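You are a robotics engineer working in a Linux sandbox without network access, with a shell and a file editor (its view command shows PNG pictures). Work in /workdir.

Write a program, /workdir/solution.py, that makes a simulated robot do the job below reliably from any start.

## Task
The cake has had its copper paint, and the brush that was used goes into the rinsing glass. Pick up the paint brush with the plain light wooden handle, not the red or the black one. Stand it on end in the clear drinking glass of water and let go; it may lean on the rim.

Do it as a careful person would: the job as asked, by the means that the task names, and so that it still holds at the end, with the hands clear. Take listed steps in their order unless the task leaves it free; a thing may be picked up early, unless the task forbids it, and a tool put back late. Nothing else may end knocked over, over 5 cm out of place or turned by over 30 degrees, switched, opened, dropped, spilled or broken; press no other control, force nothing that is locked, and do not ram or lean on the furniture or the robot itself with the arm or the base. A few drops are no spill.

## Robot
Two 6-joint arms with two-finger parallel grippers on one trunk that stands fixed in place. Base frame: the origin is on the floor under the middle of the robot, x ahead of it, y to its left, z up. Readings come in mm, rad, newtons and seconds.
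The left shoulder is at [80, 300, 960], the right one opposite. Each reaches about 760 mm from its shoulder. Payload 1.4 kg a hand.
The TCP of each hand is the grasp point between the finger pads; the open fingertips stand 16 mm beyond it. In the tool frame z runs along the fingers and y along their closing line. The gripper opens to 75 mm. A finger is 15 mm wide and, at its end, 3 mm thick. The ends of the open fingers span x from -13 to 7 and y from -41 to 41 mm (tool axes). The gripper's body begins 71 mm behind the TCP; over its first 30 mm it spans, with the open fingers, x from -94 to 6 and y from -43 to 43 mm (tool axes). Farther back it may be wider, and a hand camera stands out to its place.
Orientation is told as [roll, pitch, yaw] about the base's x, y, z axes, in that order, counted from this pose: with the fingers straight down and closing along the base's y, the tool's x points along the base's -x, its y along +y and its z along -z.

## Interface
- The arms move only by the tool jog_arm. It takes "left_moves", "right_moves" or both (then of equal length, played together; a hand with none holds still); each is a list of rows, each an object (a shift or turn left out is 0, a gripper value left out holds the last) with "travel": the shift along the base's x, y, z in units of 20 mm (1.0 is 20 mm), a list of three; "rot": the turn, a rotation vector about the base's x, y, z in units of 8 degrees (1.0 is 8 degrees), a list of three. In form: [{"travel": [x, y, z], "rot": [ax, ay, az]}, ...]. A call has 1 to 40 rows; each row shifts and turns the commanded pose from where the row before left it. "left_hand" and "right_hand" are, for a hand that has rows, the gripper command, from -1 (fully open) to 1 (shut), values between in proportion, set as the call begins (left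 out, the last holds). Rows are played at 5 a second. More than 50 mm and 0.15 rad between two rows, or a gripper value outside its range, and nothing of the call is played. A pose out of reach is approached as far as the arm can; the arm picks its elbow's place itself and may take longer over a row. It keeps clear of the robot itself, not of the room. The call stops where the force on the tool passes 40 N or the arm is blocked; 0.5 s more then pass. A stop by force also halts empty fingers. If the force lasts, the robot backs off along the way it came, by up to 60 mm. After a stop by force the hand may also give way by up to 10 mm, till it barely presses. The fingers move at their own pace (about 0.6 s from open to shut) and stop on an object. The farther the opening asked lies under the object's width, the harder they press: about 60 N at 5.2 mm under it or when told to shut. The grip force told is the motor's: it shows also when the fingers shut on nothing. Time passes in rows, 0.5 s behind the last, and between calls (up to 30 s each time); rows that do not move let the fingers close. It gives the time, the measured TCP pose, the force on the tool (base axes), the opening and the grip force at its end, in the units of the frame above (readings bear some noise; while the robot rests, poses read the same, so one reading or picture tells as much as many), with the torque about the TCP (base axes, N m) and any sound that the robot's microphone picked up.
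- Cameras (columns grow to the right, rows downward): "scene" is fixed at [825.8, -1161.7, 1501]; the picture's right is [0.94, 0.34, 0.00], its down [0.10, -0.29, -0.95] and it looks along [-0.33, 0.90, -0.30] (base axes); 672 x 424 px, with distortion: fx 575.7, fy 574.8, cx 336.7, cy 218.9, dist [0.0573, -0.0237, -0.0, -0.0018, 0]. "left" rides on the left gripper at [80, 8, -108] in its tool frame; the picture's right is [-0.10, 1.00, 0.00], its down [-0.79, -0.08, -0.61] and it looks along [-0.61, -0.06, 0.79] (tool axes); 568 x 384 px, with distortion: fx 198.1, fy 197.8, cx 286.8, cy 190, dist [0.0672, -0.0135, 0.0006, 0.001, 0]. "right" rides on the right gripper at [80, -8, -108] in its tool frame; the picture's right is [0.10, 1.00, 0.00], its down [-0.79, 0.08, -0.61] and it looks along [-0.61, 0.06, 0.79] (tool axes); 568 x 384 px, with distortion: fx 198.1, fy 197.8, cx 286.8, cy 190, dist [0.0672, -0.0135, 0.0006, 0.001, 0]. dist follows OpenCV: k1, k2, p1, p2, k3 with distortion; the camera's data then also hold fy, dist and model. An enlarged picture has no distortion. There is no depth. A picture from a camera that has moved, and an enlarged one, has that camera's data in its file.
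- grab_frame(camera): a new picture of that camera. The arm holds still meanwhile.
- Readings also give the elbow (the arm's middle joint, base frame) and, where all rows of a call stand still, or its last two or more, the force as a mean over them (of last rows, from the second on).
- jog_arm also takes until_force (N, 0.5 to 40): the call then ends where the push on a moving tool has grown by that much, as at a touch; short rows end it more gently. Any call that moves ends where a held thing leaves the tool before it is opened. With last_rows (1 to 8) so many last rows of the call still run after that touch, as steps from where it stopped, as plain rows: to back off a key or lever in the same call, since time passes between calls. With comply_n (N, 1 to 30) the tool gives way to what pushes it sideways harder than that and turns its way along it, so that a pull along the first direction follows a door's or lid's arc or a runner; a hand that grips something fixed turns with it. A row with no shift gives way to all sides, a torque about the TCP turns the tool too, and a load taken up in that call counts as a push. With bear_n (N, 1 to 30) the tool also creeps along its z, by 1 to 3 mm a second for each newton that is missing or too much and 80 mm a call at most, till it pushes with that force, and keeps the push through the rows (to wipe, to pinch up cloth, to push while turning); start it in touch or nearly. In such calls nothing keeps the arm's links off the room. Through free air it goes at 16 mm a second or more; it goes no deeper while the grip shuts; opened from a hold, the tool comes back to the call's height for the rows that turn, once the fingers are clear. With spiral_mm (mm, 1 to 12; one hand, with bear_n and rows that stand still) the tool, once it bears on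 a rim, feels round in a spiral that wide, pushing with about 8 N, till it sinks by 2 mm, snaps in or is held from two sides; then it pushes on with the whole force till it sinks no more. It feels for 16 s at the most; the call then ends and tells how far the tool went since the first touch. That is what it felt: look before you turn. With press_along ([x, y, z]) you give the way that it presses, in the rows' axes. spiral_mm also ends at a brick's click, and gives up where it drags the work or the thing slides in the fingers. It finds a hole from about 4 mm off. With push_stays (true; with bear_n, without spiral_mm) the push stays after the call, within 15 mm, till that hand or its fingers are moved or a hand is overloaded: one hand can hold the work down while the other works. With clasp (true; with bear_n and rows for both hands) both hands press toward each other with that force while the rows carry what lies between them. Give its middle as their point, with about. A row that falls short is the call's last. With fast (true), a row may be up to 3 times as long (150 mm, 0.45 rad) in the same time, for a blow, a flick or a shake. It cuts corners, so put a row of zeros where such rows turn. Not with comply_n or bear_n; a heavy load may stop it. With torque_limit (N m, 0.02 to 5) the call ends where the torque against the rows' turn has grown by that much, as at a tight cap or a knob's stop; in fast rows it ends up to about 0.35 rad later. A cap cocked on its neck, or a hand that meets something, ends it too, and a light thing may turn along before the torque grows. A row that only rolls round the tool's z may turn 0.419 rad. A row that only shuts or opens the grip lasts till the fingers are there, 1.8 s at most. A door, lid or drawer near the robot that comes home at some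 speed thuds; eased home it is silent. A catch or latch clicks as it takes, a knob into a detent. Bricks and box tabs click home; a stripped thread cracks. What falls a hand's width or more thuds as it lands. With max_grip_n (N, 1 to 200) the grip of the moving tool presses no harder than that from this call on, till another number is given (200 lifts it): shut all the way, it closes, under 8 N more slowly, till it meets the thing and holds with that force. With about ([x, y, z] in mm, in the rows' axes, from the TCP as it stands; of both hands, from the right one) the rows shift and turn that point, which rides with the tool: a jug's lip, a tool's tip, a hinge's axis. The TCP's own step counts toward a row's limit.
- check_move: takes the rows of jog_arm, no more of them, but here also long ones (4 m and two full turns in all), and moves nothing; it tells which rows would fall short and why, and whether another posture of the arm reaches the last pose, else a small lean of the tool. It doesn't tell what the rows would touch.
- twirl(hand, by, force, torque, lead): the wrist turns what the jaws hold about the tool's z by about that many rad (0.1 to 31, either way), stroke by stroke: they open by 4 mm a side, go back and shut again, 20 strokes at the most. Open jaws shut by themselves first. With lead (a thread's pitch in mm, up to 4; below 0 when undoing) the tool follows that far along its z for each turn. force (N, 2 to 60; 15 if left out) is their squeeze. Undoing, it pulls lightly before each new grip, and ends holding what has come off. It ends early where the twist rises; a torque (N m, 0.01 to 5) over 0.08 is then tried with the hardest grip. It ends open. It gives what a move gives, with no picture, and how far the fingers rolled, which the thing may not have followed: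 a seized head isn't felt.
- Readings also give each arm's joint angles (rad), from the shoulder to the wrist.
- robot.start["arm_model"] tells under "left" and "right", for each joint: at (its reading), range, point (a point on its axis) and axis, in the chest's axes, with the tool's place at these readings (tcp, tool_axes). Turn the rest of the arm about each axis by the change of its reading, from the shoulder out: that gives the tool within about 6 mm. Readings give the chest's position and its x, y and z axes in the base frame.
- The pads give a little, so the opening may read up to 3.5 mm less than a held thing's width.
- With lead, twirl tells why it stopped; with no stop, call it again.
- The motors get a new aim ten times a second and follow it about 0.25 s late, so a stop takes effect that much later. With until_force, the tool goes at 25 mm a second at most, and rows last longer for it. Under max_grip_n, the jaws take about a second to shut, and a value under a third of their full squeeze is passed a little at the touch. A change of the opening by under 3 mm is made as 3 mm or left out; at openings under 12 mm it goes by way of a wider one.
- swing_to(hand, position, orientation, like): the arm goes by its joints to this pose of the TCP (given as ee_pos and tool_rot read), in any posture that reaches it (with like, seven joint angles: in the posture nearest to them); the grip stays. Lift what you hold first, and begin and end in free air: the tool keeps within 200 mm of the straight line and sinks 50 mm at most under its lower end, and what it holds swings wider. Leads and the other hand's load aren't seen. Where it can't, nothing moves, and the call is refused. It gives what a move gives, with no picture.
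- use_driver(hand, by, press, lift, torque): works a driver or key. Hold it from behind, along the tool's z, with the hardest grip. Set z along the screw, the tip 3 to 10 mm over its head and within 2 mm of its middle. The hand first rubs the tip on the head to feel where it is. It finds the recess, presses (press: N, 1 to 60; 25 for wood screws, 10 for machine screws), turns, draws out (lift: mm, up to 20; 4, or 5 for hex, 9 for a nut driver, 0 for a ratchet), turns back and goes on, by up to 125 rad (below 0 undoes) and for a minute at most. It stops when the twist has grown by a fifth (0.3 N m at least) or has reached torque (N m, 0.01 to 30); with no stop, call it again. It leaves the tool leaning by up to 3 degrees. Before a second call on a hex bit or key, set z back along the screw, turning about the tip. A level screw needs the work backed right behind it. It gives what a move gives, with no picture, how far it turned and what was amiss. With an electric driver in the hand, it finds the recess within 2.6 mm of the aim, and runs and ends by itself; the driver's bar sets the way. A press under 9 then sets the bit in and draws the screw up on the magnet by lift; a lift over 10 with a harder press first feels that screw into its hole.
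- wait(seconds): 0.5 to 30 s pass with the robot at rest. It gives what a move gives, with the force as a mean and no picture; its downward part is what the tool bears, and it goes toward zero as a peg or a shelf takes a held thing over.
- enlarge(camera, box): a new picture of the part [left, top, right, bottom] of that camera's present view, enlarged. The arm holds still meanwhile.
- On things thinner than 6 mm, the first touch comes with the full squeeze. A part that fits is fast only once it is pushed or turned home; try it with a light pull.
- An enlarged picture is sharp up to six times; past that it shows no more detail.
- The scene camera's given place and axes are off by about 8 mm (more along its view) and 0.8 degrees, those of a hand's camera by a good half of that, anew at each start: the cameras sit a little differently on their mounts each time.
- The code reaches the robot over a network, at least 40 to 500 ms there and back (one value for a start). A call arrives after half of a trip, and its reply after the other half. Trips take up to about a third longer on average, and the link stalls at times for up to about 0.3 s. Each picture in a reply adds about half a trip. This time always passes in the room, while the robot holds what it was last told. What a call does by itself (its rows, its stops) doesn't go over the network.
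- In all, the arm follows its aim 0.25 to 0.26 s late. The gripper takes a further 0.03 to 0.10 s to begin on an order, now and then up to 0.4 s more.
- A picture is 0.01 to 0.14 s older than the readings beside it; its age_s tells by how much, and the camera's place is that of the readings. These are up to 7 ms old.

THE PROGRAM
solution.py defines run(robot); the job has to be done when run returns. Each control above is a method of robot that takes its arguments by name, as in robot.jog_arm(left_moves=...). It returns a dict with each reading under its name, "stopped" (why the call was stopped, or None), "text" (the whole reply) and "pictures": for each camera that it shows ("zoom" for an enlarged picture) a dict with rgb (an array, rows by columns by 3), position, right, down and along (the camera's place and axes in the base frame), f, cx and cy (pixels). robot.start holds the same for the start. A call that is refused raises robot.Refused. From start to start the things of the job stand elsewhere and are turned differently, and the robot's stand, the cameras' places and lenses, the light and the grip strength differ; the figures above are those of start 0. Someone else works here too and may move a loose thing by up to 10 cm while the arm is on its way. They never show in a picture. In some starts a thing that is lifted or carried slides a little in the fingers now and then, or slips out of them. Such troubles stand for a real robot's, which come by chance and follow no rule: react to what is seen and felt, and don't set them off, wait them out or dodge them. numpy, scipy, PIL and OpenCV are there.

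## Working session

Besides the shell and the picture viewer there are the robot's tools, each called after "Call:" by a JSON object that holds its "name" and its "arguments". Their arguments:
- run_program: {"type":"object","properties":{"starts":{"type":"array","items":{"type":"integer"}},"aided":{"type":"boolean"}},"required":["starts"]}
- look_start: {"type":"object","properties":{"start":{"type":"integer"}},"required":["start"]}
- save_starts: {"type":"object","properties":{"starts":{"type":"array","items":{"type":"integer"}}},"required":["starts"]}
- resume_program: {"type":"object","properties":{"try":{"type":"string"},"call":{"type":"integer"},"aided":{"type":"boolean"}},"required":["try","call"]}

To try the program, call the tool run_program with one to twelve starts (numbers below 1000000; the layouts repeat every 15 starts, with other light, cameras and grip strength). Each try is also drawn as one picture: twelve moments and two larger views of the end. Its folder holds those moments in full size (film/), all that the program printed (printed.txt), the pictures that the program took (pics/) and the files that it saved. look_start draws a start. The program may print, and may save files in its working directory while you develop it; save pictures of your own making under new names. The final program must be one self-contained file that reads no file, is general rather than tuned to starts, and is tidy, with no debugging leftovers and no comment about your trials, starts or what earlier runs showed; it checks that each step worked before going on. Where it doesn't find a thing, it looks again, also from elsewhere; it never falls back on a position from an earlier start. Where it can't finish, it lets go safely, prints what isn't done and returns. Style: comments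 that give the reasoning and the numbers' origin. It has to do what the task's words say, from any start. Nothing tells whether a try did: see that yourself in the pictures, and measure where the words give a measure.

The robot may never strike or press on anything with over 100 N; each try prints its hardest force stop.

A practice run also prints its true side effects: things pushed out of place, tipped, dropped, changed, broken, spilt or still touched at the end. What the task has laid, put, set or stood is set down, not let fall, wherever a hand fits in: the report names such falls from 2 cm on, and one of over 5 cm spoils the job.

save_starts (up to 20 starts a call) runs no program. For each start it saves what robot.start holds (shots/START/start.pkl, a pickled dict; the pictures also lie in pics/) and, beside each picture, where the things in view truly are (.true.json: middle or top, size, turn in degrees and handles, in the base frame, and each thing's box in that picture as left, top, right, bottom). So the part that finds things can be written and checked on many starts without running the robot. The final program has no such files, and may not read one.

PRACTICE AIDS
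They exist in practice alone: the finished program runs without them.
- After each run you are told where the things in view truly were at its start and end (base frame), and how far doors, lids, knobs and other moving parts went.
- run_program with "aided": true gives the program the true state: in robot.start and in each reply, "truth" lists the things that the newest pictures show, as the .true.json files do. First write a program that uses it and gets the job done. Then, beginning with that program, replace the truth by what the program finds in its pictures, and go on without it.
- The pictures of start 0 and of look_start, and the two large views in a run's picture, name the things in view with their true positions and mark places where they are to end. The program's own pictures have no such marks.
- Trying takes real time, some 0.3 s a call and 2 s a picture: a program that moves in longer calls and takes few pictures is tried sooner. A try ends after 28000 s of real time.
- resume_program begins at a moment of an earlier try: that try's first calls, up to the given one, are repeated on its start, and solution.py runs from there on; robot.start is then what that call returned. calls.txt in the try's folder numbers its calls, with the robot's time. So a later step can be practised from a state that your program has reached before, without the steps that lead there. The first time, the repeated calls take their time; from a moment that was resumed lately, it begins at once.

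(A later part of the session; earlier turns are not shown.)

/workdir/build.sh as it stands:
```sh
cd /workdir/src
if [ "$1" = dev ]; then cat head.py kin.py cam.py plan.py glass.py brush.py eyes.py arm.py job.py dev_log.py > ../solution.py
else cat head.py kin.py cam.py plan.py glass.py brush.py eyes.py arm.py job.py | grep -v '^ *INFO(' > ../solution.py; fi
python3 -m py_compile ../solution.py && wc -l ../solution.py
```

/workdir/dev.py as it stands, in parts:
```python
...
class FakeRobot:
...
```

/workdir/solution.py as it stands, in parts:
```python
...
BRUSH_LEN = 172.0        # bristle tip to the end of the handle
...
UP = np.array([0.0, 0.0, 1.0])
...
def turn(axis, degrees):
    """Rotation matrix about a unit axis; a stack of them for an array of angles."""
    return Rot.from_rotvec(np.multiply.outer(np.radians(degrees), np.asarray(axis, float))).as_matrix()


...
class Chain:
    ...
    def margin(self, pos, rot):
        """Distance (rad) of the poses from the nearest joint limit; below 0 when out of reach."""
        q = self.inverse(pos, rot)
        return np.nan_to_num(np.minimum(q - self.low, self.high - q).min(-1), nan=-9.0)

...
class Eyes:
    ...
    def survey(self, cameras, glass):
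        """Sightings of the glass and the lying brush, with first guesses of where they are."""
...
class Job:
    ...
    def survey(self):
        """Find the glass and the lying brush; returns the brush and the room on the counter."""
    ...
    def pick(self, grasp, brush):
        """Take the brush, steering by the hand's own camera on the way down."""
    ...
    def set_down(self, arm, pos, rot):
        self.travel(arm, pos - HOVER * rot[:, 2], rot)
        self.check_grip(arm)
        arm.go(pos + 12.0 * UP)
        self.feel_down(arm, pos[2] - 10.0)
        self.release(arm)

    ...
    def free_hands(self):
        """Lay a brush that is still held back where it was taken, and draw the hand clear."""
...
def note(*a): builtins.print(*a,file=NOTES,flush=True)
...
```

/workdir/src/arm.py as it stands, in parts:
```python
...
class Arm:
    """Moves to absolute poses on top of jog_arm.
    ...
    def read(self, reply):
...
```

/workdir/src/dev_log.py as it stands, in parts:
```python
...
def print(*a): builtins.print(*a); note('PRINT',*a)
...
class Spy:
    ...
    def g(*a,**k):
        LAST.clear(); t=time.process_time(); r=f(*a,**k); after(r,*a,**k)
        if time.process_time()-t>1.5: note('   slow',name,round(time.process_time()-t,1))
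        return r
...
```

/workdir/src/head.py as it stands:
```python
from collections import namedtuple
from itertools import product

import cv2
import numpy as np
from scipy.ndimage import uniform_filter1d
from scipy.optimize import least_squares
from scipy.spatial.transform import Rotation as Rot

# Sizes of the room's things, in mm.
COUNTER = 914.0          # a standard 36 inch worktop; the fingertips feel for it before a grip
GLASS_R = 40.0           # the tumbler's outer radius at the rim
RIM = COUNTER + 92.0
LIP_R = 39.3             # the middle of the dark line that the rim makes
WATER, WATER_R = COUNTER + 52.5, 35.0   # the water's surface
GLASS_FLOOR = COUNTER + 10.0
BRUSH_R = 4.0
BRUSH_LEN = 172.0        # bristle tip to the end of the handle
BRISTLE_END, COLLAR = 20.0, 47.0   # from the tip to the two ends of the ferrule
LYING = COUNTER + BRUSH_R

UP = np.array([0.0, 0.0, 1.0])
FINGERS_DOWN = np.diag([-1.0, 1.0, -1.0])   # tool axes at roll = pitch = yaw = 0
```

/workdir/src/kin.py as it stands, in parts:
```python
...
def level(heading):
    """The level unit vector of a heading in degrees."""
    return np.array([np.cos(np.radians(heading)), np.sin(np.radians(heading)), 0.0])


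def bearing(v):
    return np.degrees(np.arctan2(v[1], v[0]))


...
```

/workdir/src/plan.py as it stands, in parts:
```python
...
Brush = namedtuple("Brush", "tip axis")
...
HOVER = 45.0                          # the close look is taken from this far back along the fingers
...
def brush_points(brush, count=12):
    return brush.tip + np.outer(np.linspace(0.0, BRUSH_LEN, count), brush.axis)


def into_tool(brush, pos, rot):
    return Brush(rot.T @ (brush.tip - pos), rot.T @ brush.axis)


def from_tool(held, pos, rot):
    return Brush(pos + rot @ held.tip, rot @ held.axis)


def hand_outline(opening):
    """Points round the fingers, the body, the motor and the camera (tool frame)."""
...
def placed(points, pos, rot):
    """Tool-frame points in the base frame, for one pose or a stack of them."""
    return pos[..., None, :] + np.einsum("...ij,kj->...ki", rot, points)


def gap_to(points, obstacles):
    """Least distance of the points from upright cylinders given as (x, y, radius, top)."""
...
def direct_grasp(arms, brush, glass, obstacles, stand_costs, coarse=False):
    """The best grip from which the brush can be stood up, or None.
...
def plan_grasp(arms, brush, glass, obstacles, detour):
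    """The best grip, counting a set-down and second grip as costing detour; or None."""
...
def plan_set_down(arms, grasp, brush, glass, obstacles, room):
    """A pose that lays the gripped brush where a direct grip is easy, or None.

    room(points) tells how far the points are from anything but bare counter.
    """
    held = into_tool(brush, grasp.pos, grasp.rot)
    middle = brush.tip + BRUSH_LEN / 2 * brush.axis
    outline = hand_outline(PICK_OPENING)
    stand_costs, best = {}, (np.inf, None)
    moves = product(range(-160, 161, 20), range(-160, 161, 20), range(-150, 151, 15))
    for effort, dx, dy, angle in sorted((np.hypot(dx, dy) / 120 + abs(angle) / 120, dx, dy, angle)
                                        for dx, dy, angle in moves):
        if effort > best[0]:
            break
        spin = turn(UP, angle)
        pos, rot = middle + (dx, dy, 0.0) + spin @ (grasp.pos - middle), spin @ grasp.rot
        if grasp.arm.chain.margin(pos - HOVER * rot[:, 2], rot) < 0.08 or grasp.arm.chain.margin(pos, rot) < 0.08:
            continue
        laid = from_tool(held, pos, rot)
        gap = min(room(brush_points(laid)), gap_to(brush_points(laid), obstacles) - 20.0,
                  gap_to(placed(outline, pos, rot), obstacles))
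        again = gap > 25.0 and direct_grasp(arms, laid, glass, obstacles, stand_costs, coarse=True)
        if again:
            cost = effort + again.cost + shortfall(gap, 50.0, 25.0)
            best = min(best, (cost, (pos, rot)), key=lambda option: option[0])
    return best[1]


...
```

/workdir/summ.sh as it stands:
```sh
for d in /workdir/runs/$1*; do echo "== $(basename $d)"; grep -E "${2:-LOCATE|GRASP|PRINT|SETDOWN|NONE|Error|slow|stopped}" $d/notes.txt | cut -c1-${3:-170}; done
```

View /workdir/pics/a.png

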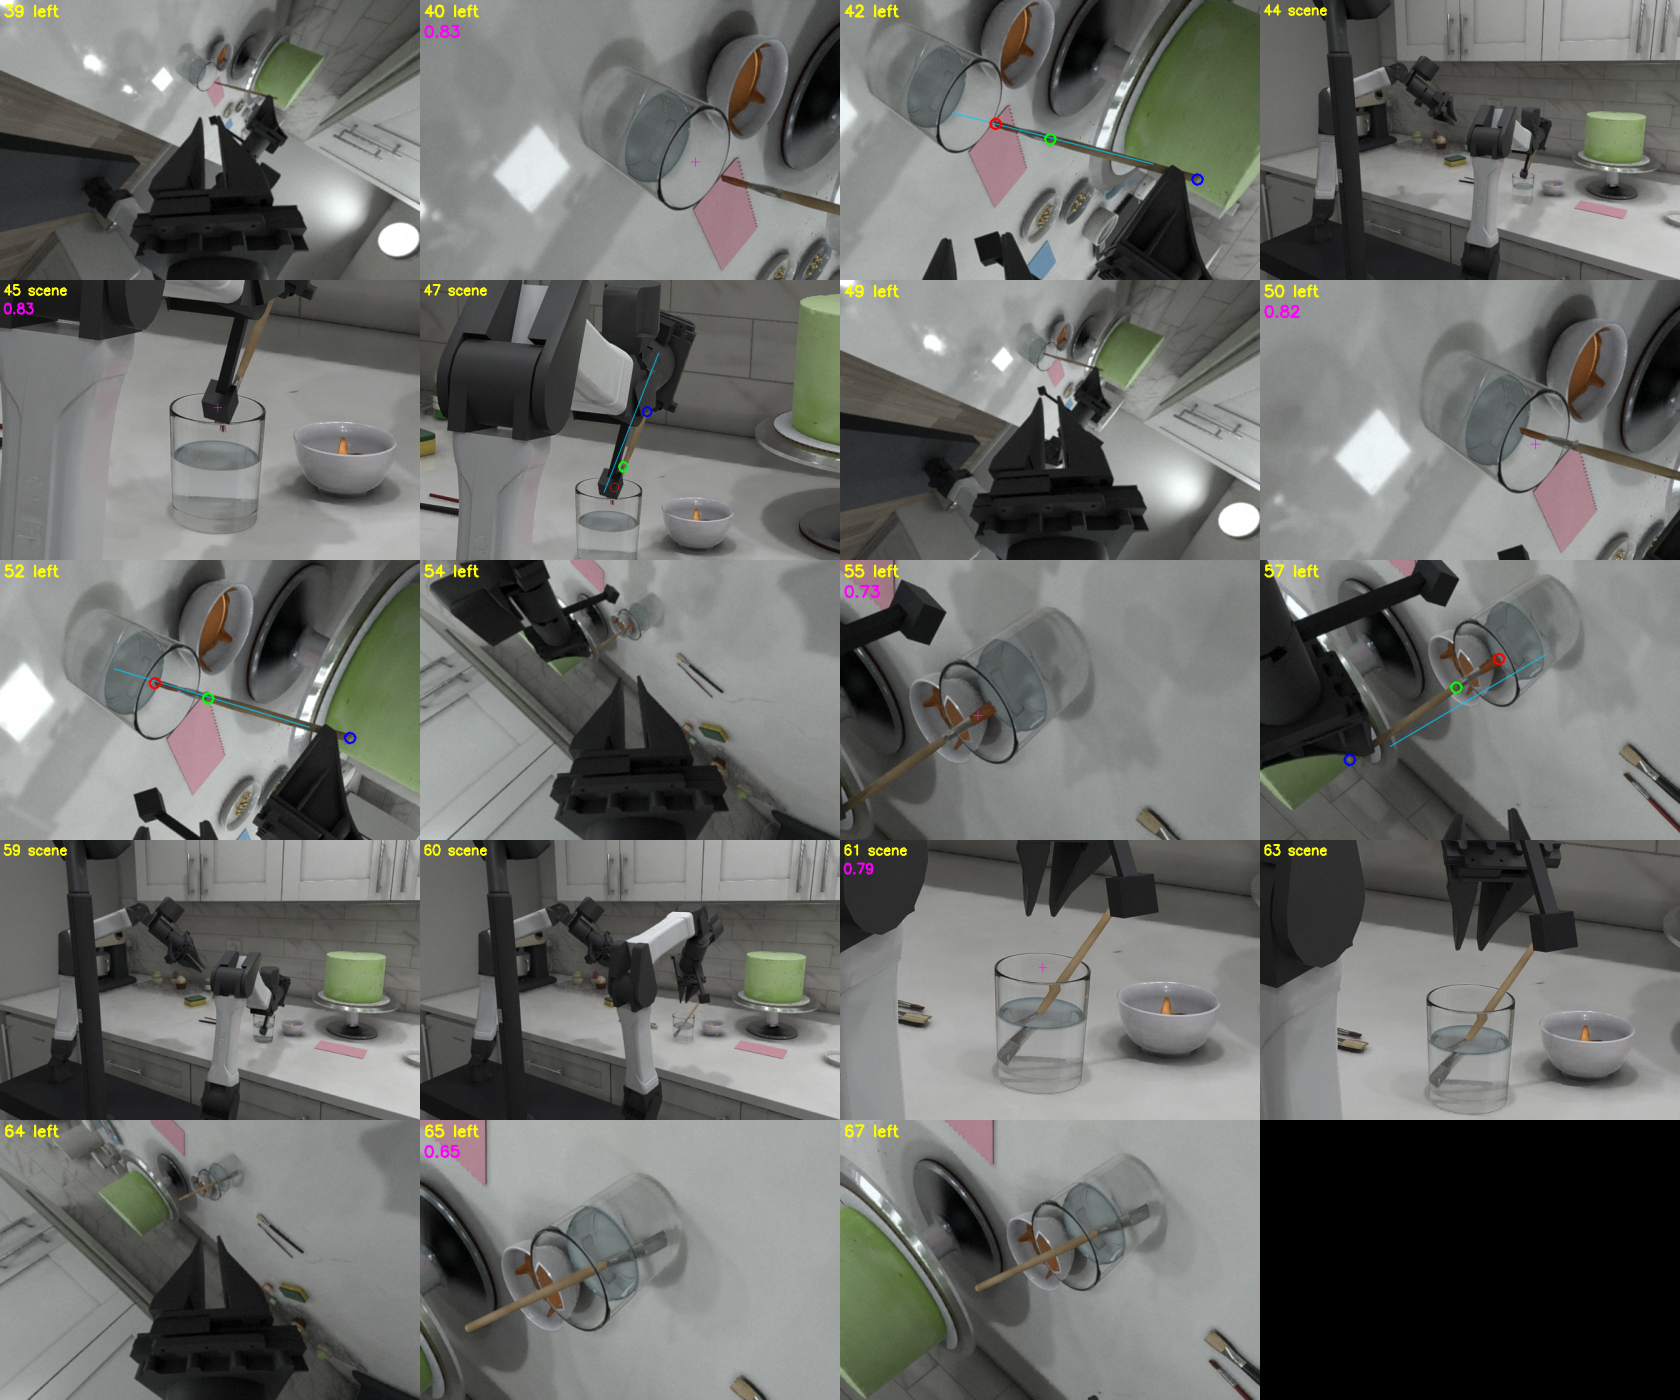

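Call:
{"name": "run_program", "arguments": {"starts": [52,57,58,59,60,61,62,63,64,65,66,67], "aided": true}}

```text
start 52: the program ran to its end; ended at 78 s after 64 calls; force stops 0; side effects: none; picture: runs/014_start52/film.png
truly, at the start (base frame, mm): wooden paint brush middle [431.0, 20.0, 918.0], turned -32.0 degrees; rinsing glass middle [610.0, 81.0, 960.0], turned -90.0 degrees; top tool cabinet drawer middle [602.0, 335.0, 779.0], slid to 0.0 (shut 0.0, open 475.0); wooden paint brush bristles middle [503.0, -26.0, 918.0], turned to 0.3 degrees (shut 0.0, open 55.0); pink icing comb middle [680.0, -400.0, 915.0], turned -90.0 degrees; second tool cabinet drawer middle [602.0, 335.0, 635.0], slid to 0.0 (shut 0.0, open 475.0); left base cupboard door middle [404.0, -192.0, 510.0], turned to 0.0 degrees (shut 0.0, open 108.0)
truly, at the end (base frame, mm): wooden paint brush middle [581.0, 75.0, 1003.0], turned 1.0 degrees; rinsing glass middle [610.0, 81.0, 960.0], turned -90.0 degrees; wide black brush middle [664.0, 320.0, 919.0], turned -86.0 degrees; pink icing comb middle [680.0, -400.0, 915.0], turned -90.0 degrees
truly, parts that move: top tool cabinet drawer slides from 0 (shut) to 475 (open) mm: 0 at the start, 0 to 0 on the way, 0 at the end; wooden paint brush bristles turns from 0 (shut) to 55 (open) degrees: 0.3 at the start, 0 to 0.4 on the way, 0 at the end; second tool cabinet drawer slides from 0 (shut) to 475 (open) mm: 0 at the start, 0 to 0 on the way, 0 at the end; left base cupboard door turns from 0 (shut) to 108 (open) degrees: 0 at the start, 0 to 0 on the way, 0 at the end; wide black brush bristles turns from 0 (shut) to 55 (open) degrees: 0.4 at the start, 0.4 to 0.4 on the way, 0.4 at the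 end; turntable platter turns from 0 (shut) to 360 (open) degrees: 0 at the start, 0 to 0 on the way, 0 at the end
The wooden brush stands in the glass.

start 57: the program ran to its end; ended at 87 s after 79 calls; force stops 0; side effects: none; picture: runs/014_start57/film.png
truly, at the start (base frame, mm): wooden paint brush middle [372.0, -237.0, 918.0], turned 82.0 degrees; rinsing glass middle [560.0, -193.0, 960.0], turned -90.0 degrees; top tool cabinet drawer middle [552.0, 335.0, 779.0], slid to 0.0 (shut 0.0, open 475.0); wooden paint brush bristles middle [385.0, -152.0, 918.0], turned to 0.3 degrees (shut 0.0, open 55.0); pink icing comb middle [630.0, -400.0, 915.0], turned -90.0 degrees; wide black brush middle [614.0, 46.0, 919.0], turned -86.0 degrees; fine red brush middle [656.0, 55.0, 917.0], turned -93.0 degrees
truly, at the end (base frame, mm): wooden paint brush middle [545.0, -221.0, 1005.0], turned 74.0 degrees; rinsing glass middle [560.0, -193.0, 960.0], turned -90.0 degrees; pink icing comb middle [630.0, -400.0, 915.0], turned -90.0 degrees; small paint bowl middle [678.0, -263.0, 937.0], turned -90.0 degrees; top tool cabinet drawer middle [552.0, 335.0, 779.0], slid to 0.0 (shut 0.0, open 475.0); wide black brush bristles middle [620.0, -44.0, 920.0], turned to 0.4 degrees (shut 0.0, open 55.0); wide black brush middle [614.0, 46.0, 919.0], turned -86.0 degrees; fine red brush middle [656.0, 55.0, 917.0], turned -93.0 degrees
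truly, parts that move: top tool cabinet drawer slides from 0 (shut) to 475 (open) mm: 0 at the start, 0 to 0 on the way, 0 at the end; wooden paint brush bristles turns from 0 (shut) to 55 (open) degrees: 0.3 at the start, -3.6 to 2.3 on the way, -0.3 at the end; wide black brush bristles turns from 0 (shut) to 55 (open) degrees: 0.4 at the start, 0.4 to 0.4 on the way, 0.4 at the end; turntable platter turns from 0 (shut) to 360 (open) degrees: 0 at the start, 0 to 0 on the way, 0 at the end; fine red brush bristles turns from 0 (shut) to 55 (open) degrees: 0.3 at the start, 0.3 to 0.3 on the way, 0.3 at the end
Starting over: the brush has been moved
The wooden brush stands in the glass.

start 58: the program ran to its end; ended at 71 s after 63 calls; force stops 0; side effects: none; picture: runs/014_start58/film.png
truly, at the start (base frame, mm): wooden paint brush middle [398.0, 88.0, 918.0], turned 129.0 degrees; rinsing glass middle [560.0, 61.0, 960.0], turned -90.0 degrees; wooden paint brush bristles middle [344.0, 154.0, 918.0], turned to 0.3 degrees (shut 0.0, open 55.0); wide black brush middle [614.0, 300.0, 919.0], turned -86.0 degrees; wide black brush bristles middle [620.0, 210.0, 920.0], turned to 0.4 degrees (shut 0.0, open 55.0); top tool cabinet drawer middle [552.0, 285.0, 779.0], slid to 0.0 (shut 0.0, open 475.0); fine red brush middle [656.0, 309.0, 917.0], turned -93.0 degrees; pink icing comb middle [630.0, -450.0, 915.0], turned -90.0 degrees
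truly, at the end (base frame, mm): wooden paint brush middle [587.0, 52.0, 1002.0], turned 156.0 degrees; rinsing glass middle [560.0, 61.0, 960.0], turned -90.0 degrees; wide black brush middle [614.0, 300.0, 919.0], turned -86.0 degrees; wide black brush bristles middle [620.0, 210.0, 920.0], turned to 0.4 degrees (shut 0.0, open 55.0); fine red brush middle [656.0, 309.0, 917.0], turned -93.0 degrees; fine red brush bristles middle [652.0, 227.0, 917.0], turned to 0.3 degrees (shut 0.0, open 55.0); pink icing comb middle [630.0, -450.0, 915.0], turned -90.0 degrees; top tool cabinet drawer middle [552.0, 285.0, 779.0], slid to 0.0 (shut 0.0, open 475.0)
truly, parts that move: wooden paint brush bristles turns from 0 (shut) to 55 (open) degrees: 0.3 at the start, -10.5 to 0.4 on the way, -0 at the end; wide black brush bristles turns from 0 (shut) to 55 (open) degrees: 0.4 at the start, 0.4 to 0.4 on the way, 0.4 at the end; top tool cabinet drawer slides from 0 (shut) to 475 (open) mm: 0 at the start, 0 to 0 on the way, 0 at the end; fine red brush bristles turns from 0 (shut) to 55 (open) degrees: 0.3 at the start, 0.3 to 0.3 on the way, 0.3 at the end; second tool cabinet drawer slides from 0 (shut) to 475 (open) mm: 0 at the start, 0 to 0 on the way, 0 at the end; turntable platter turns from 0 (shut) to 360 (open) degrees: 0 at the start, 0 to 0 on the way, 0 at the end
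The wooden brush stands in the glass.

start 59: the program ran to its end; ended at 73 s after 66 calls; force stops 0; side effects: none; picture: runs/014_start59/film.png
truly, at the start (base frame, mm): wooden paint brush middle [463.0, -21.0, 918.0], turned 102.0 degrees; rinsing glass middle [709.0, -50.0, 960.0], turned -90.0 degrees; wooden paint brush bristles middle [445.0, 63.0, 918.0], turned to 0.3 degrees (shut 0.0, open 55.0); top tool cabinet drawer middle [552.0, 335.0, 779.0], slid to 0.0 (shut 0.0, open 475.0); pink icing comb middle [630.0, -400.0, 915.0], turned -90.0 degrees
truly, at the end (base frame, mm): wooden paint brush middle [680.0, -49.0, 1002.0], turned -2.0 degrees; rinsing glass middle [709.0, -50.0, 960.0], turned -90.0 degrees; pink icing comb middle [630.0, -400.0, 915.0], turned -90.0 degrees; top tool cabinet drawer middle [552.0, 335.0, 779.0], slid to 0.0 (shut 0.0, open 475.0)
truly, parts that move: wooden paint brush bristles turns from 0 (shut) to 55 (open) degrees: 0.3 at the start, -0.1 to 0.4 on the way, -0.1 at the end; top tool cabinet drawer slides from 0 (shut) to 475 (open) mm: 0 at the start, 0 to 0 on the way, 0 at the end; wide black brush bristles turns from 0 (shut) to 55 (open) degrees: 0.4 at the start, 0.4 to 0.4 on the way, 0.4 at the end; fine red brush bristles turns from 0 (shut) to 55 (open) degrees: 0.3 at the start, 0.3 to 0.3 on the way, 0.3 at the end; turntable platter turns from 0 (shut) to 360 (open) degrees: 0 at the start, 0 to 0 on the way, 0 at the end
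The wooden brush stands in the glass.

start 60: the program ran to its end; ended at 65 s after 63 calls; force stops 0; side effects: none; picture: runs/014_start60/film.png
truly, at the start (base frame, mm): wooden paint brush middle [406.0, -35.0, 918.0], turned -146.0 degrees; rinsing glass middle [620.0, -50.0, 960.0], turned -90.0 degrees; top tool cabinet drawer middle [552.0, 335.0, 779.0], slid to 0.0 (shut 0.0, open 475.0); wooden paint brush bristles middle [335.0, -83.0, 918.0], turned to 0.3 degrees (shut 0.0, open 55.0); wide black brush middle [674.0, 189.0, 919.0], turned -86.0 degrees; pink icing comb middle [630.0, -400.0, 915.0], turned -90.0 degrees; fine red brush middle [716.0, 198.0, 917.0], turned -93.0 degrees; wide black brush bristles middle [680.0, 99.0, 920.0], turned to 0.4 degrees (shut 0.0, open 55.0)
truly, at the end (base frame, mm): wooden paint brush middle [648.0, -41.0, 1002.0], turned -156.0 degrees; rinsing glass middle [620.0, -50.0, 960.0], turned -90.0 degrees; pink icing comb middle [630.0, -400.0, 915.0], turned -90.0 degrees; wide black brush middle [674.0, 189.0, 919.0], turned -86.0 degrees; top tool cabinet drawer middle [552.0, 335.0, 779.0], slid to 0.0 (shut 0.0, open 475.0)
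truly, parts that move: top tool cabinet drawer slides from 0 (shut) to 475 (open) mm: 0 at the start, 0 to 0 on the way, 0 at the end; wooden paint brush bristles turns from 0 (shut) to 55 (open) degrees: 0.3 at the start, -1.5 to 0.4 on the way, -0 at the end; wide black brush bristles turns from 0 (shut) to 55 (open) degrees: 0.4 at the start, 0.4 to 0.4 on the way, 0.4 at the end; turntable platter turns from 0 (shut) to 360 (open) degrees: 0 at the start, 0 to 0 on the way, 0 at the end
The wooden brush stands in the glass.

start 61: the program ran to its end; ended at 79 s after 64 calls; force stops 0; side effects: none; picture: runs/014_start61/film.png
truly, at the start (base frame, mm): wooden paint brush middle [508.0, -132.0, 918.0], turned 114.0 degrees; rinsing glass middle [610.0, -134.0, 960.0], turned -90.0 degrees; wooden paint brush bristles middle [473.0, -54.0, 918.0], turned to 0.3 degrees (shut 0.0, open 55.0); top tool cabinet drawer middle [602.0, 335.0, 779.0], slid to 0.0 (shut 0.0, open 475.0); pink icing comb middle [680.0, -400.0, 915.0], turned -90.0 degrees; second tool cabinet drawer middle [602.0, 335.0, 635.0], slid to 0.0 (shut 0.0, open 475.0); left base cupboard door middle [404.0, -192.0, 510.0], turned to 0.0 degrees (shut 0.0, open 108.0); wide black brush middle [664.0, 105.0, 919.0], turned -86.0 degrees; small paint bowl middle [728.0, -204.0, 937.0], turned -90.0 degrees; fine red brush middle [706.0, 114.0, 917.0], turned -93.0 degrees
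truly, at the end (base frame, mm): wooden paint brush middle [638.0, -127.0, 1002.0], turned -162.0 degrees; rinsing glass middle [610.0, -134.0, 960.0], turned -90.0 degrees; pink icing comb middle [680.0, -400.0, 915.0], turned -90.0 degrees; wide black brush middle [664.0, 105.0, 919.0], turned -86.0 degrees; top tool cabinet drawer middle [602.0, 335.0, 779.0], slid to 0.0 (shut 0.0, open 475.0); small paint bowl middle [728.0, -204.0, 937.0], turned -90.0 degrees
truly, parts that move: wooden paint brush bristles turns from 0 (shut) to 55 (open) degrees: 0.3 at the start, -0.7 to 0.4 on the way, 0.1 at the end; top tool cabinet drawer slides from 0 (shut) to 475 (open) mm: 0 at the start, 0 to 0 on the way, 0 at the end; second tool cabinet drawer slides from 0 (shut) to 475 (open) mm: 0 at the start, 0 to 0 on the way, 0 at the end; left base cupboard door turns from 0 (shut) to 108 (open) degrees: 0 at the start, 0 to 0 on the way, 0 at the end; wide black brush bristles turns from 0 (shut) to 55 (open) degrees: 0.4 at the start, 0.4 to 0.4 on the way, 0.4 at the end; turntable platter turns from 0 (shut) to 360 (open) degrees: 0 at the start, 0 to 0 on the way, 0 at the end; fine red brush bristles turns from 0 (shut) to 55 (open) degrees: 0.3 at the start, 0.3 to 0.3 on the way, 0.3 at the end
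The wooden brush stands in the glass.

start 62: the program ran to its end; ended at 86 s after 64 calls; force stops 0; side effects: none; picture: runs/014_start62/film.png
truly, at the start (base frame, mm): wooden paint brush middle [396.0, -237.0, 918.0], turned 105.0 degrees; rinsing glass middle [560.0, -170.0, 960.0], turned -90.0 degrees; top tool cabinet drawer middle [552.0, 335.0, 779.0], slid to 0.0 (shut 0.0, open 475.0); wooden paint brush bristles middle [373.0, -155.0, 918.0], turned to 0.3 degrees (shut 0.0, open 55.0); wide black brush middle [614.0, 69.0, 919.0], turned -86.0 degrees; pink icing comb middle [630.0, -400.0, 915.0], turned -90.0 degrees; fine red brush middle [656.0, 78.0, 917.0], turned -93.0 degrees
truly, at the end (base frame, mm): wooden paint brush middle [587.0, -180.0, 1003.0], turned 166.0 degrees; rinsing glass middle [560.0, -170.0, 960.0], turned -90.0 degrees; pink icing comb middle [630.0, -400.0, 915.0], turned -90.0 degrees; small paint bowl middle [678.0, -240.0, 937.0], turned -90.0 degrees; top tool cabinet drawer middle [552.0, 335.0, 779.0], slid to 0.0 (shut 0.0, open 475.0); wide black brush middle [614.0, 69.0, 919.0], turned -86.0 degrees; fine red brush middle [656.0, 78.0, 917.0], turned -93.0 degrees; wide black brush bristles middle [620.0, -21.0, 920.0], turned to 0.4 degrees (shut 0.0, open 55.0)
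truly, parts that move: top tool cabinet drawer slides from 0 (shut) to 475 (open) mm: 0 at the start, 0 to 0 on the way, 0 at the end; wooden paint brush bristles turns from 0 (shut) to 55 (open) degrees: 0.3 at the start, -1.7 to 0.4 on the way, 0.1 at the end; wide black brush bristles turns from 0 (shut) to 55 (open) degrees: 0.4 at the start, 0.4 to 0.4 on the way, 0.4 at the end; left base cupboard door turns from 0 (shut) to 108 (open) degrees: 0 at the start, 0 to 0 on the way, 0 at the end; turntable platter turns from 0 (shut) to 360 (open) degrees: 0 at the start, 0 to 0 on the way, 0 at the end; fine red brush bristles turns from 0 (shut) to 55 (open) degrees: 0.3 at the start, 0.3 to 0.3 on the way, 0.3 at the end
The wooden brush stands in the glass.

start 63: the program ran to its end; ended at 67 s after 64 calls; force stops 0; side effects: none; picture: runs/014_start63/film.png
truly, at the start (base frame, mm): wooden paint brush middle [428.0, -11.0, 918.0], turned -124.0 degrees; rinsing glass middle [610.0, -110.0, 960.0], turned -90.0 degrees; wooden paint brush bristles middle [380.0, -82.0, 918.0], turned to 0.3 degrees (shut 0.0, open 55.0); top tool cabinet drawer middle [602.0, 335.0, 779.0], slid to 0.0 (shut 0.0, open 475.0); second tool cabinet drawer middle [602.0, 335.0, 635.0], slid to 0.0 (shut 0.0, open 475.0); pink icing comb middle [680.0, -400.0, 915.0], turned -90.0 degrees; left base cupboard door middle [404.0, -192.0, 510.0], turned to 0.0 degrees (shut 0.0, open 108.0); wide black brush middle [664.0, 129.0, 919.0], turned -86.0 degrees; fine red brush middle [706.0, 138.0, 917.0], turned -93.0 degrees; small paint bowl middle [728.0, -180.0, 937.0], turned -90.0 degrees; wide black brush bristles middle [670.0, 39.0, 920.0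], turned to 0.4 degrees (shut 0.0, open 55.0)
truly, at the end (base frame, mm): wooden paint brush middle [638.0, -103.0, 1002.0], turned -164.0 degrees; rinsing glass middle [610.0, -110.0, 960.0], turned -90.0 degrees; wide black brush middle [664.0, 129.0, 919.0], turned -86.0 degrees; pink icing comb middle [680.0, -400.0, 915.0], turned -90.0 degrees; top tool cabinet drawer middle [602.0, 335.0, 779.0], slid to 0.0 (shut 0.0, open 475.0); fine red brush middle [706.0, 138.0, 917.0], turned -93.0 degrees
truly, parts that move: wooden paint brush bristles turns from 0 (shut) to 55 (open) degrees: 0.3 at the start, -4.9 to 0.4 on the way, -0.1 at the end; top tool cabinet drawer slides from 0 (shut) to 475 (open) mm: 0 at the start, 0 to 0 on the way, 0 at the end; second tool cabinet drawer slides from 0 (shut) to 475 (open) mm: 0 at the start, 0 to 0 on the way, 0 at the end; left base cupboard door turns from 0 (shut) to 108 (open) degrees: 0 at the start, 0 to 0 on the way, 0 at the end; wide black brush bristles turns from 0 (shut) to 55 (open) degrees: 0.4 at the start, 0.4 to 0.4 on the way, 0.4 at the end; fine red brush bristles turns from 0 (shut) to 55 (open) degrees: 0.3 at the start, 0.3 to 0.3 on the way, 0.3 at the end; turntable platter turns from 0 (shut) to 360 (open) degrees: 0 at the start, 0 to 0 on the way, 0 at the end
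The wooden brush stands in the glass.

start 64: the program ran to its end; ended at 72 s after 62 calls; force stops 0; side effects: none; picture: runs/014_start64/film.png
truly, at the start (base frame, mm): wooden paint brush middle [439.0, -31.0, 918.0], turned -134.0 degrees; rinsing glass middle [560.0, -190.0, 960.0], turned -90.0 degrees; top tool cabinet drawer middle [552.0, 285.0, 779.0], slid to 0.0 (shut 0.0, open 475.0); pink icing comb middle [630.0, -450.0, 915.0], turned -90.0 degrees; wooden paint brush bristles middle [380.0, -93.0, 918.0], turned to 0.3 degrees (shut 0.0, open 55.0); wide black brush middle [614.0, 49.0, 919.0], turned -86.0 degrees; fine red brush middle [656.0, 58.0, 917.0], turned -93.0 degrees
truly, at the end (base frame, mm): wooden paint brush middle [586.0, -204.0, 1005.0], turned 148.0 degrees; rinsing glass middle [560.0, -190.0, 960.0], turned -90.0 degrees; small paint bowl middle [678.0, -260.0, 937.0], turned -90.0 degrees; pink icing comb middle [630.0, -450.0, 915.0], turned -90.0 degrees; top tool cabinet drawer middle [552.0, 285.0, 779.0], slid to 0.0 (shut 0.0, open 475.0); wide black brush middle [614.0, 49.0, 919.0], turned -86.0 degrees; wide black brush bristles middle [620.0, -41.0, 920.0], turned to 0.4 degrees (shut 0.0, open 55.0); fine red brush middle [656.0, 58.0, 917.0], turned -93.0 degrees
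truly, parts that move: top tool cabinet drawer slides from 0 (shut) to 475 (open) mm: 0 at the start, 0 to 0 on the way, 0 at the end; wooden paint brush bristles turns from 0 (shut) to 55 (open) degrees: 0.3 at the start, -6.4 to 0.5 on the way, 0.2 at the end; wide black brush bristles turns from 0 (shut) to 55 (open) degrees: 0.4 at the start, 0.4 to 0.4 on the way, 0.4 at the end; fine red brush bristles turns from 0 (shut) to 55 (open) degrees: 0.3 at the start, 0.3 to 0.3 on the way, 0.3 at the end; second tool cabinet drawer slides from 0 (shut) to 475 (open) mm: 0 at the start, 0 to 0 on the way, 0 at the end; turntable platter turns from 0 (shut) to 360 (open) degrees: 0 at the start, 0 to 0 on the way, 0 at the end
The wooden brush stands in the glass.

start 65: the program ran to its end; ended at 72 s after 62 calls; force stops 0; side effects: none; picture: runs/014_start65/film.png
truly, at the start (base frame, mm): wooden paint brush middle [395.0, -45.0, 918.0], turned -152.0 degrees; rinsing glass middle [560.0, -89.0, 960.0], turned -90.0 degrees; top tool cabinet drawer middle [552.0, 335.0, 779.0], slid to 0.0 (shut 0.0, open 475.0); wide black brush middle [614.0, 150.0, 919.0], turned -86.0 degrees; fine red brush middle [656.0, 159.0, 917.0], turned -93.0 degrees; wooden paint brush bristles middle [319.0, -86.0, 918.0], turned to 0.3 degrees (shut 0.0, open 55.0); wide black brush bristles middle [620.0, 60.0, 920.0], turned to 0.4 degrees (shut 0.0, open 55.0); pink icing comb middle [630.0, -400.0, 915.0], turned -90.0 degrees
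truly, at the end (base frame, mm): wooden paint brush middle [588.0, -82.0, 1002.0], turned -160.0 degrees; rinsing glass middle [560.0, -89.0, 960.0], turned -90.0 degrees; pink icing comb middle [630.0, -400.0, 915.0], turned -90.0 degrees; wide black brush middle [614.0, 150.0, 919.0], turned -86.0 degrees; fine red brush middle [656.0, 159.0, 917.0], turned -93.0 degrees; small paint bowl middle [678.0, -160.0, 937.0], turned -90.0 degrees; top tool cabinet drawer middle [552.0, 335.0, 779.0], slid to 0.0 (shut 0.0, open 475.0); wide black brush bristles middle [620.0, 60.0, 920.0], turned to 0.4 degrees (shut 0.0, open 55.0)
truly, parts that move: top tool cabinet drawer slides from 0 (shut) to 475 (open) mm: 0 at the start, 0 to 0 on the way, 0 at the end; wooden paint brush bristles turns from 0 (shut) to 55 (open) degrees: 0.3 at the start, -3.1 to 0.4 on the way, 0 at the end; wide black brush bristles turns from 0 (shut) to 55 (open) degrees: 0.4 at the start, 0.4 to 0.4 on the way, 0.4 at the end; fine red brush bristles turns from 0 (shut) to 55 (open) degrees: 0.3 at the start, 0.3 to 0.3 on the way, 0.3 at the end; turntable platter turns from 0 (shut) to 360 (open) degrees: 0 at the start, 0 to 0 on the way, 0 at the end
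The wooden brush stands in the glass.

start 66: the program ran to its end; ended at 124 s after 80 calls; force stops 0; side effects: none; picture: runs/014_start66/film.png
truly, at the start (base frame, mm): wooden paint brush middle [395.0, -126.0, 918.0], turned 65.0 degrees; rinsing glass middle [560.0, -123.0, 960.0], turned -90.0 degrees; top tool cabinet drawer middle [552.0, 385.0, 779.0], slid to 0.0 (shut 0.0, open 475.0); wide black brush middle [614.0, 116.0, 919.0], turned -86.0 degrees; wooden paint brush bristles middle [432.0, -49.0, 918.0], turned to 0.3 degrees (shut 0.0, open 55.0); fine red brush middle [656.0, 125.0, 917.0], turned -93.0 degrees; pink icing comb middle [630.0, -350.0, 915.0], turned -90.0 degrees; wide black brush bristles middle [620.0, 26.0, 920.0], turned to 0.4 degrees (shut 0.0, open 55.0)
truly, at the end (base frame, mm): wooden paint brush middle [545.0, -151.0, 1005.0], turned 71.0 degrees; rinsing glass middle [560.0, -123.0, 960.0], turned -90.0 degrees; pink icing comb middle [630.0, -350.0, 915.0], turned -90.0 degrees; wide black brush middle [614.0, 116.0, 919.0], turned -86.0 degrees; small paint bowl middle [678.0, -194.0, 937.0], turned -90.0 degrees; fine red brush middle [656.0, 125.0, 917.0], turned -93.0 degrees; top tool cabinet drawer middle [552.0, 385.0, 779.0], slid to 0.0 (shut 0.0, open 475.0); wide black brush bristles middle [620.0, 26.0, 920.0], turned to 0.4 degrees (shut 0.0, open 55.0)
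truly, parts that move: top tool cabinet drawer slides from 0 (shut) to 475 (open) mm: 0 at the start, 0 to 0 on the way, 0 at the end; wooden paint brush bristles turns from 0 (shut) to 55 (open) degrees: 0.3 at the start, -0.4 to 0.4 on the way, -0.2 at the end; wide black brush bristles turns from 0 (shut) to 55 (open) degrees: 0.4 at the start, 0.4 to 0.4 on the way, 0.4 at the end; left base cupboard door turns from 0 (shut) to 108 (open) degrees: 0 at the start, 0 to 0 on the way, 0 at the end; fine red brush bristles turns from 0 (shut) to 55 (open) degrees: 0.3 at the start, 0.3 to 0.3 on the way, 0.3 at the end; turntable platter turns from 0 (shut) to 360 (open) degrees: 0 at the start, 0 to 0 on the way, 0 at the end
Starting over: the brush has been moved
The wooden brush stands in the glass.

start 67: the program ran to its end; ended at 93 s after 84 calls; force stops 0; side effects: none; picture: runs/014_start67/film.png
truly, at the start (base frame, mm): wooden paint brush middle [431.0, 20.0, 918.0], turned -32.0 degrees; rinsing glass middle [610.0, 81.0, 960.0], turned -90.0 degrees; top tool cabinet drawer middle [602.0, 335.0, 779.0], slid to 0.0 (shut 0.0, open 475.0); wooden paint brush bristles middle [503.0, -26.0, 918.0], turned to 0.3 degrees (shut 0.0, open 55.0); wide black brush middle [664.0, 320.0, 919.0], turned -86.0 degrees; wide black brush bristles middle [670.0, 230.0, 920.0], turned to 0.4 degrees (shut 0.0, open 55.0); pink icing comb middle [680.0, -400.0, 915.0], turned -90.0 degrees; second tool cabinet drawer middle [602.0, 335.0, 635.0], slid to 0.0 (shut 0.0, open 475.0); left base cupboard door middle [404.0, -192.0, 510.0], turned to 0.0 degrees (shut 0.0, open 108.0); fine red brush middle [706.0, 329.0, 917.0], turned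 -93.0 degrees
truly, at the end (base frame, mm): wooden paint brush middle [599.0, 54.0, 1002.0], turned 70.0 degrees; rinsing glass middle [610.0, 81.0, 960.0], turned -90.0 degrees; wide black brush middle [664.0, 320.0, 919.0], turned -86.0 degrees; wide black brush bristles middle [670.0, 230.0, 920.0], turned to 0.4 degrees (shut 0.0, open 55.0); pink icing comb middle [680.0, -400.0, 915.0], turned -90.0 degrees; fine red brush middle [706.0, 329.0, 917.0], turned -93.0 degrees; top tool cabinet drawer middle [602.0, 335.0, 779.0], slid to 0.0 (shut 0.0, open 475.0)
truly, parts that move: top tool cabinet drawer slides from 0 (shut) to 475 (open) mm: 0 at the start, 0 to 0 on the way, 0 at the end; wooden paint brush bristles turns from 0 (shut) to 55 (open) degrees: 0.3 at the start, -0.1 to 0.4 on the way, -0 at the end; wide black brush bristles turns from 0 (shut) to 55 (open) degrees: 0.4 at the start, 0.4 to 0.4 on the way, 0.4 at the end; second tool cabinet drawer slides from 0 (shut) to 475 (open) mm: 0 at the start, 0 to 0 on the way, 0 at the end; left base cupboard door turns from 0 (shut) to 108 (open) degrees: 0 at the start, 0 to 0 on the way, 0 at the end; fine red brush bristles turns from 0 (shut) to 55 (open) degrees: 0.3 at the start, 0.3 to 0.3 on the way, 0.3 at the end; turntable platter turns from 0 (shut) to 360 (open) degrees: 0 at the start, 0 to 0 on the way, 0 at the end
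Starting over: the brush isn't under the hand
The wooden brush stands in the glass.
```

```bash
cd /workdir && sh summ.sh 014 'RELEASE|GRASP|PRINT St|PRINT Not|PRINT Wh|SETDOWN|Error|slow|stopped' 130
```

```text
== 014_start52
GRASP right 1.3 True 138 [-98.   0. -17.] roll -5
RELEASE tip [  8. -11.   3.] lean 24 at rim 21
== 014_start57
GRASP right 0.0 True 138 [-100.   -0.    0.] roll 0
PRINT Starting over: the brush has been moved
GRASP right 0.3 True 138 [-100.   -0.    9.] roll -0
RELEASE tip [-3. 13.  4.] lean 26 at rim 24
== 014_start58
GRASP left 0.6 True 138 [-97.   0.  26.] roll 5
RELEASE tip [-6.  5.  0.] lean 22 at rim 25
== 014_start59
GRASP right 1.1 True 138 [-100.    0.   -9.] roll 5
RELEASE tip [4. 1. 4.] lean 18 at rim 21
== 014_start60
GRASP right 0.4 True 138 [-97.   0.  26.] roll 0
RELEASE tip [-9. -7.  2.] lean 24 at rim 25
== 014_start61
GRASP right 2.7 True 138 [-97.   0.  26.] roll 10
RELEASE tip [-12.  -4.   1.] lean 24 at rim 24
== 014_start62
GRASP right 0.2 True 138 [-100.   -0.    9.] roll 0
RELEASE tip [ 6. -4.  2.] lean 11 at rim 23
== 014_start63
GRASP right 0.6 True 138 [-94.   0.  34.] roll 0
RELEASE tip [-9. -5.  1.] lean 22 at rim 23
== 014_start64
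GRASP right 0.6 True 138 [-94.   0.  34.] roll 0
RELEASE tip [-6.  5.  2.] lean 23 at rim 25
== 014_start65
GRASP right 0.6 True 138 [-97.  -0.  26.] roll -5
RELEASE tip [-6. -6.  1.] lean 22 at rim 25
== 014_start66
GRASP left 3.6 True 138 [-94.  -0.  34.] roll 15
PRINT Starting over: the brush has been moved
GRASP right 1.2 True 138 [-94.   0. -34.] roll 0
RELEASE tip [-3. 14.  6.] lean 25 at rim 21
== 014_start67
GRASP right 1.4 True 138 [-100.    0.   -9.] roll -10
PRINT Starting over: the brush isn't under the hand
GRASP right 2.6 True 138 [-94.   0. -34.] roll -0
RELEASE tip [ 4. 19.  3.] lean 27 at rim 20
```

```bash
cd /workdir && cat > t17.py <<'EOF'
exec(open('dev.py').read())
import time,sys
from multiprocessing import Pool
np.set_printoptions(precision=0)
def case(k):
    rng=np.random.default_rng(k); r=FakeRobot(20); arms=[Arm(r,'left'),Arm(r,'right')]
    edge=rng.choice([342.,392.]); g=np.array([edge+rng.choice([218,218,218,280,330]),rng.uniform(-260,230),RIM])
    obs=[(*g[:2],GLASS_R,RIM)]
    others=np.vstack([np.linspace((g[0]+60,g[1]+135),(g[0]+50,g[1]+330),12),np.linspace((g[0]+92,g[1]+160),(g[0]+100,g[1]+330),12),[(g[0]+118+a,g[1]-70+b) for a in(-35,0,35) for b in (-35,0,35)]])
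    def room(P): return min((P[:,0]-edge).min(),np.linalg.norm(P[:,None,:2]-others,axis=-1).min()-5)
    while True:
        u=level(rng.uniform(0,360)); c=np.array([edge+rng.uniform(25,230),g[1]+rng.uniform(-270,270),LYING]); b=Brush(c+97*u,-u)
        P=brush_points(b)
        if gap_to(P,obs)>10 and (P[:,0]-edge).min()>-35 and np.linalg.norm(P[:,None,:2]-others,axis=-1).min()>20: break
    t=time.time(); out=[]; desc=f'{k} g{g[:2]} c{c[:2]} yaw{bearing(u):.0f}'
    for n in range(4):
        gr=plan_grasp(arms,b,g,obs,4+4*n)
        if gr and not gr.direct:
            pose=plan_set_down(arms,gr,b,g,obs,room)
            if pose:
                out.append(('relay',gr.cost)); b=from_tool(into_tool(b,gr.pos,gr.rot),*pose); continue
            out.append(('noset',gr.cost)); gr=direct_grasp(arms,b,g,obs,{})
        out.append(('direct',gr.cost) if gr else ('FAIL',0)); break
    return desc,out,time.time()-t
if __name__=='__main__':
    R=Pool(os.cpu_count()).map(case,range(int(sys.argv[1])))
    from collections import Counter
    print(Counter(tuple(o[0] for o in r[1]) for r in R)); print('time max %.1f'%max(r[2] for r in R))
    for d,o,t in R:
        if o[-1][0]!='direct' or max(x[1] for x in o)>10 or len(o)>2: print(d,[(a,round(b,1)) for a,b in o],'%.1f'%t)
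EOF
nproc; OMP_NUM_THREADS=1 timeout 550 python3 t17.py 300
```

```text
2
Counter({('direct',): 209, ('relay', 'direct'): 88, ('noset', 'FAIL'): 2, ('noset', 'direct'): 1})
time max 2.8
5 g[722. 136.] c[ 476. -105.] yaw-174 [('noset', np.float64(4.4)), ('direct', np.float64(10.8))] 2.0
13 g[722. 159.] c[471. -69.] yaw-68 [('noset', np.float64(5.0)), ('FAIL', 0)] 2.0
28 g[722. 174.] c[424. -69.] yaw-84 [('noset', np.float64(4.3)), ('FAIL', 0)] 1.7
99 g[610.  17.] c[616.  79.] yaw-176 [('relay', np.float64(15.3)), ('direct', np.float64(0.5))] 1.6
243 g[610. 170.] c[606.  57.] yaw-63 [('relay', np.float64(11.2)), ('direct', np.float64(0.6))] 1.7
```

```bash
cd /workdir && sed -i 's/moves = product(range(-160, 161, 20), range(-160, 161, 20), range(-150, 151, 15))/moves = product(range(-160, 161, 20), range(-260, 261, 20), range(-150, 151, 15))/' src/plan.py && OMP_NUM_THREADS=1 timeout 500 python3 t17.py 60; cat > src/dev_scramble.py <<'EOF'

_jobrun=Job.run
def scrambled(self):
    rng=np.random.default_rng(int(np.asarray(self.robot.start['pictures']['scene']['rgb']).sum()))
    for _ in range(3):
        try:
            self.free_hands()
            brush,room=self.survey()
            grasp=plan_grasp(self.arms,brush,self.glass,self.obstacles,-6.0)
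            held=into_tool(brush,grasp.pos,grasp.rot); middle=brush.tip+BRUSH_LEN/2*brush.axis
            for _ in range(20000):
                spin=turn(UP,rng.uniform(-180,180)); c=np.array([rng.uniform(370,600),self.glass[1]+rng.uniform(-250,250),middle[2]])
                pos,rot=c+spin@(grasp.pos-middle),spin@grasp.rot
                if min(grasp.arm.chain.margin(pos,rot),grasp.arm.chain.margin(pos-HOVER*rot[:,2],rot))<0.08: continue
                P=brush_points(from_tool(held,pos,rot))
                if room(P)>14 and gap_to(P,self.obstacles)>18 and gap_to(placed(hand_outline(32),pos,rot),self.obstacles)>22 and np.linalg.norm(c-middle)>50: break
            note('SCRAMBLE',c,'yaw %.0f'%bearing(-(spin@brush.axis)),'glass',self.glass)
            self.pick(grasp,brush); self.set_down(grasp.arm,pos,rot); break
        except Setback as e: note('SCRAMBLE setback',e)
    self.glass=None
    for a in self.arms: a.tried=[]
    return _jobrun(self)
Job.run=scrambled
EOF
sh build.sh dev; cat src/dev_scramble.py >> solution.py
```

```text
Counter({('direct',): 43, ('relay', 'direct'): 14, ('noset', 'FAIL'): 2, ('noset', 'direct'): 1})
time max 3.6
5 g[722. 136.] c[ 476. -105.] yaw-174 [('noset', np.float64(4.4)), ('direct', np.float64(10.8))] 2.9
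13 g[722. 159.] c[471. -69.] yaw-68 [('noset', np.float64(5.0)), ('FAIL', 0)] 2.8
28 g[722. 174.] c[424. -69.] yaw-84 [('noset', np.float64(4.3)), ('FAIL', 0)] 2.2
1245 ../solution.py
```

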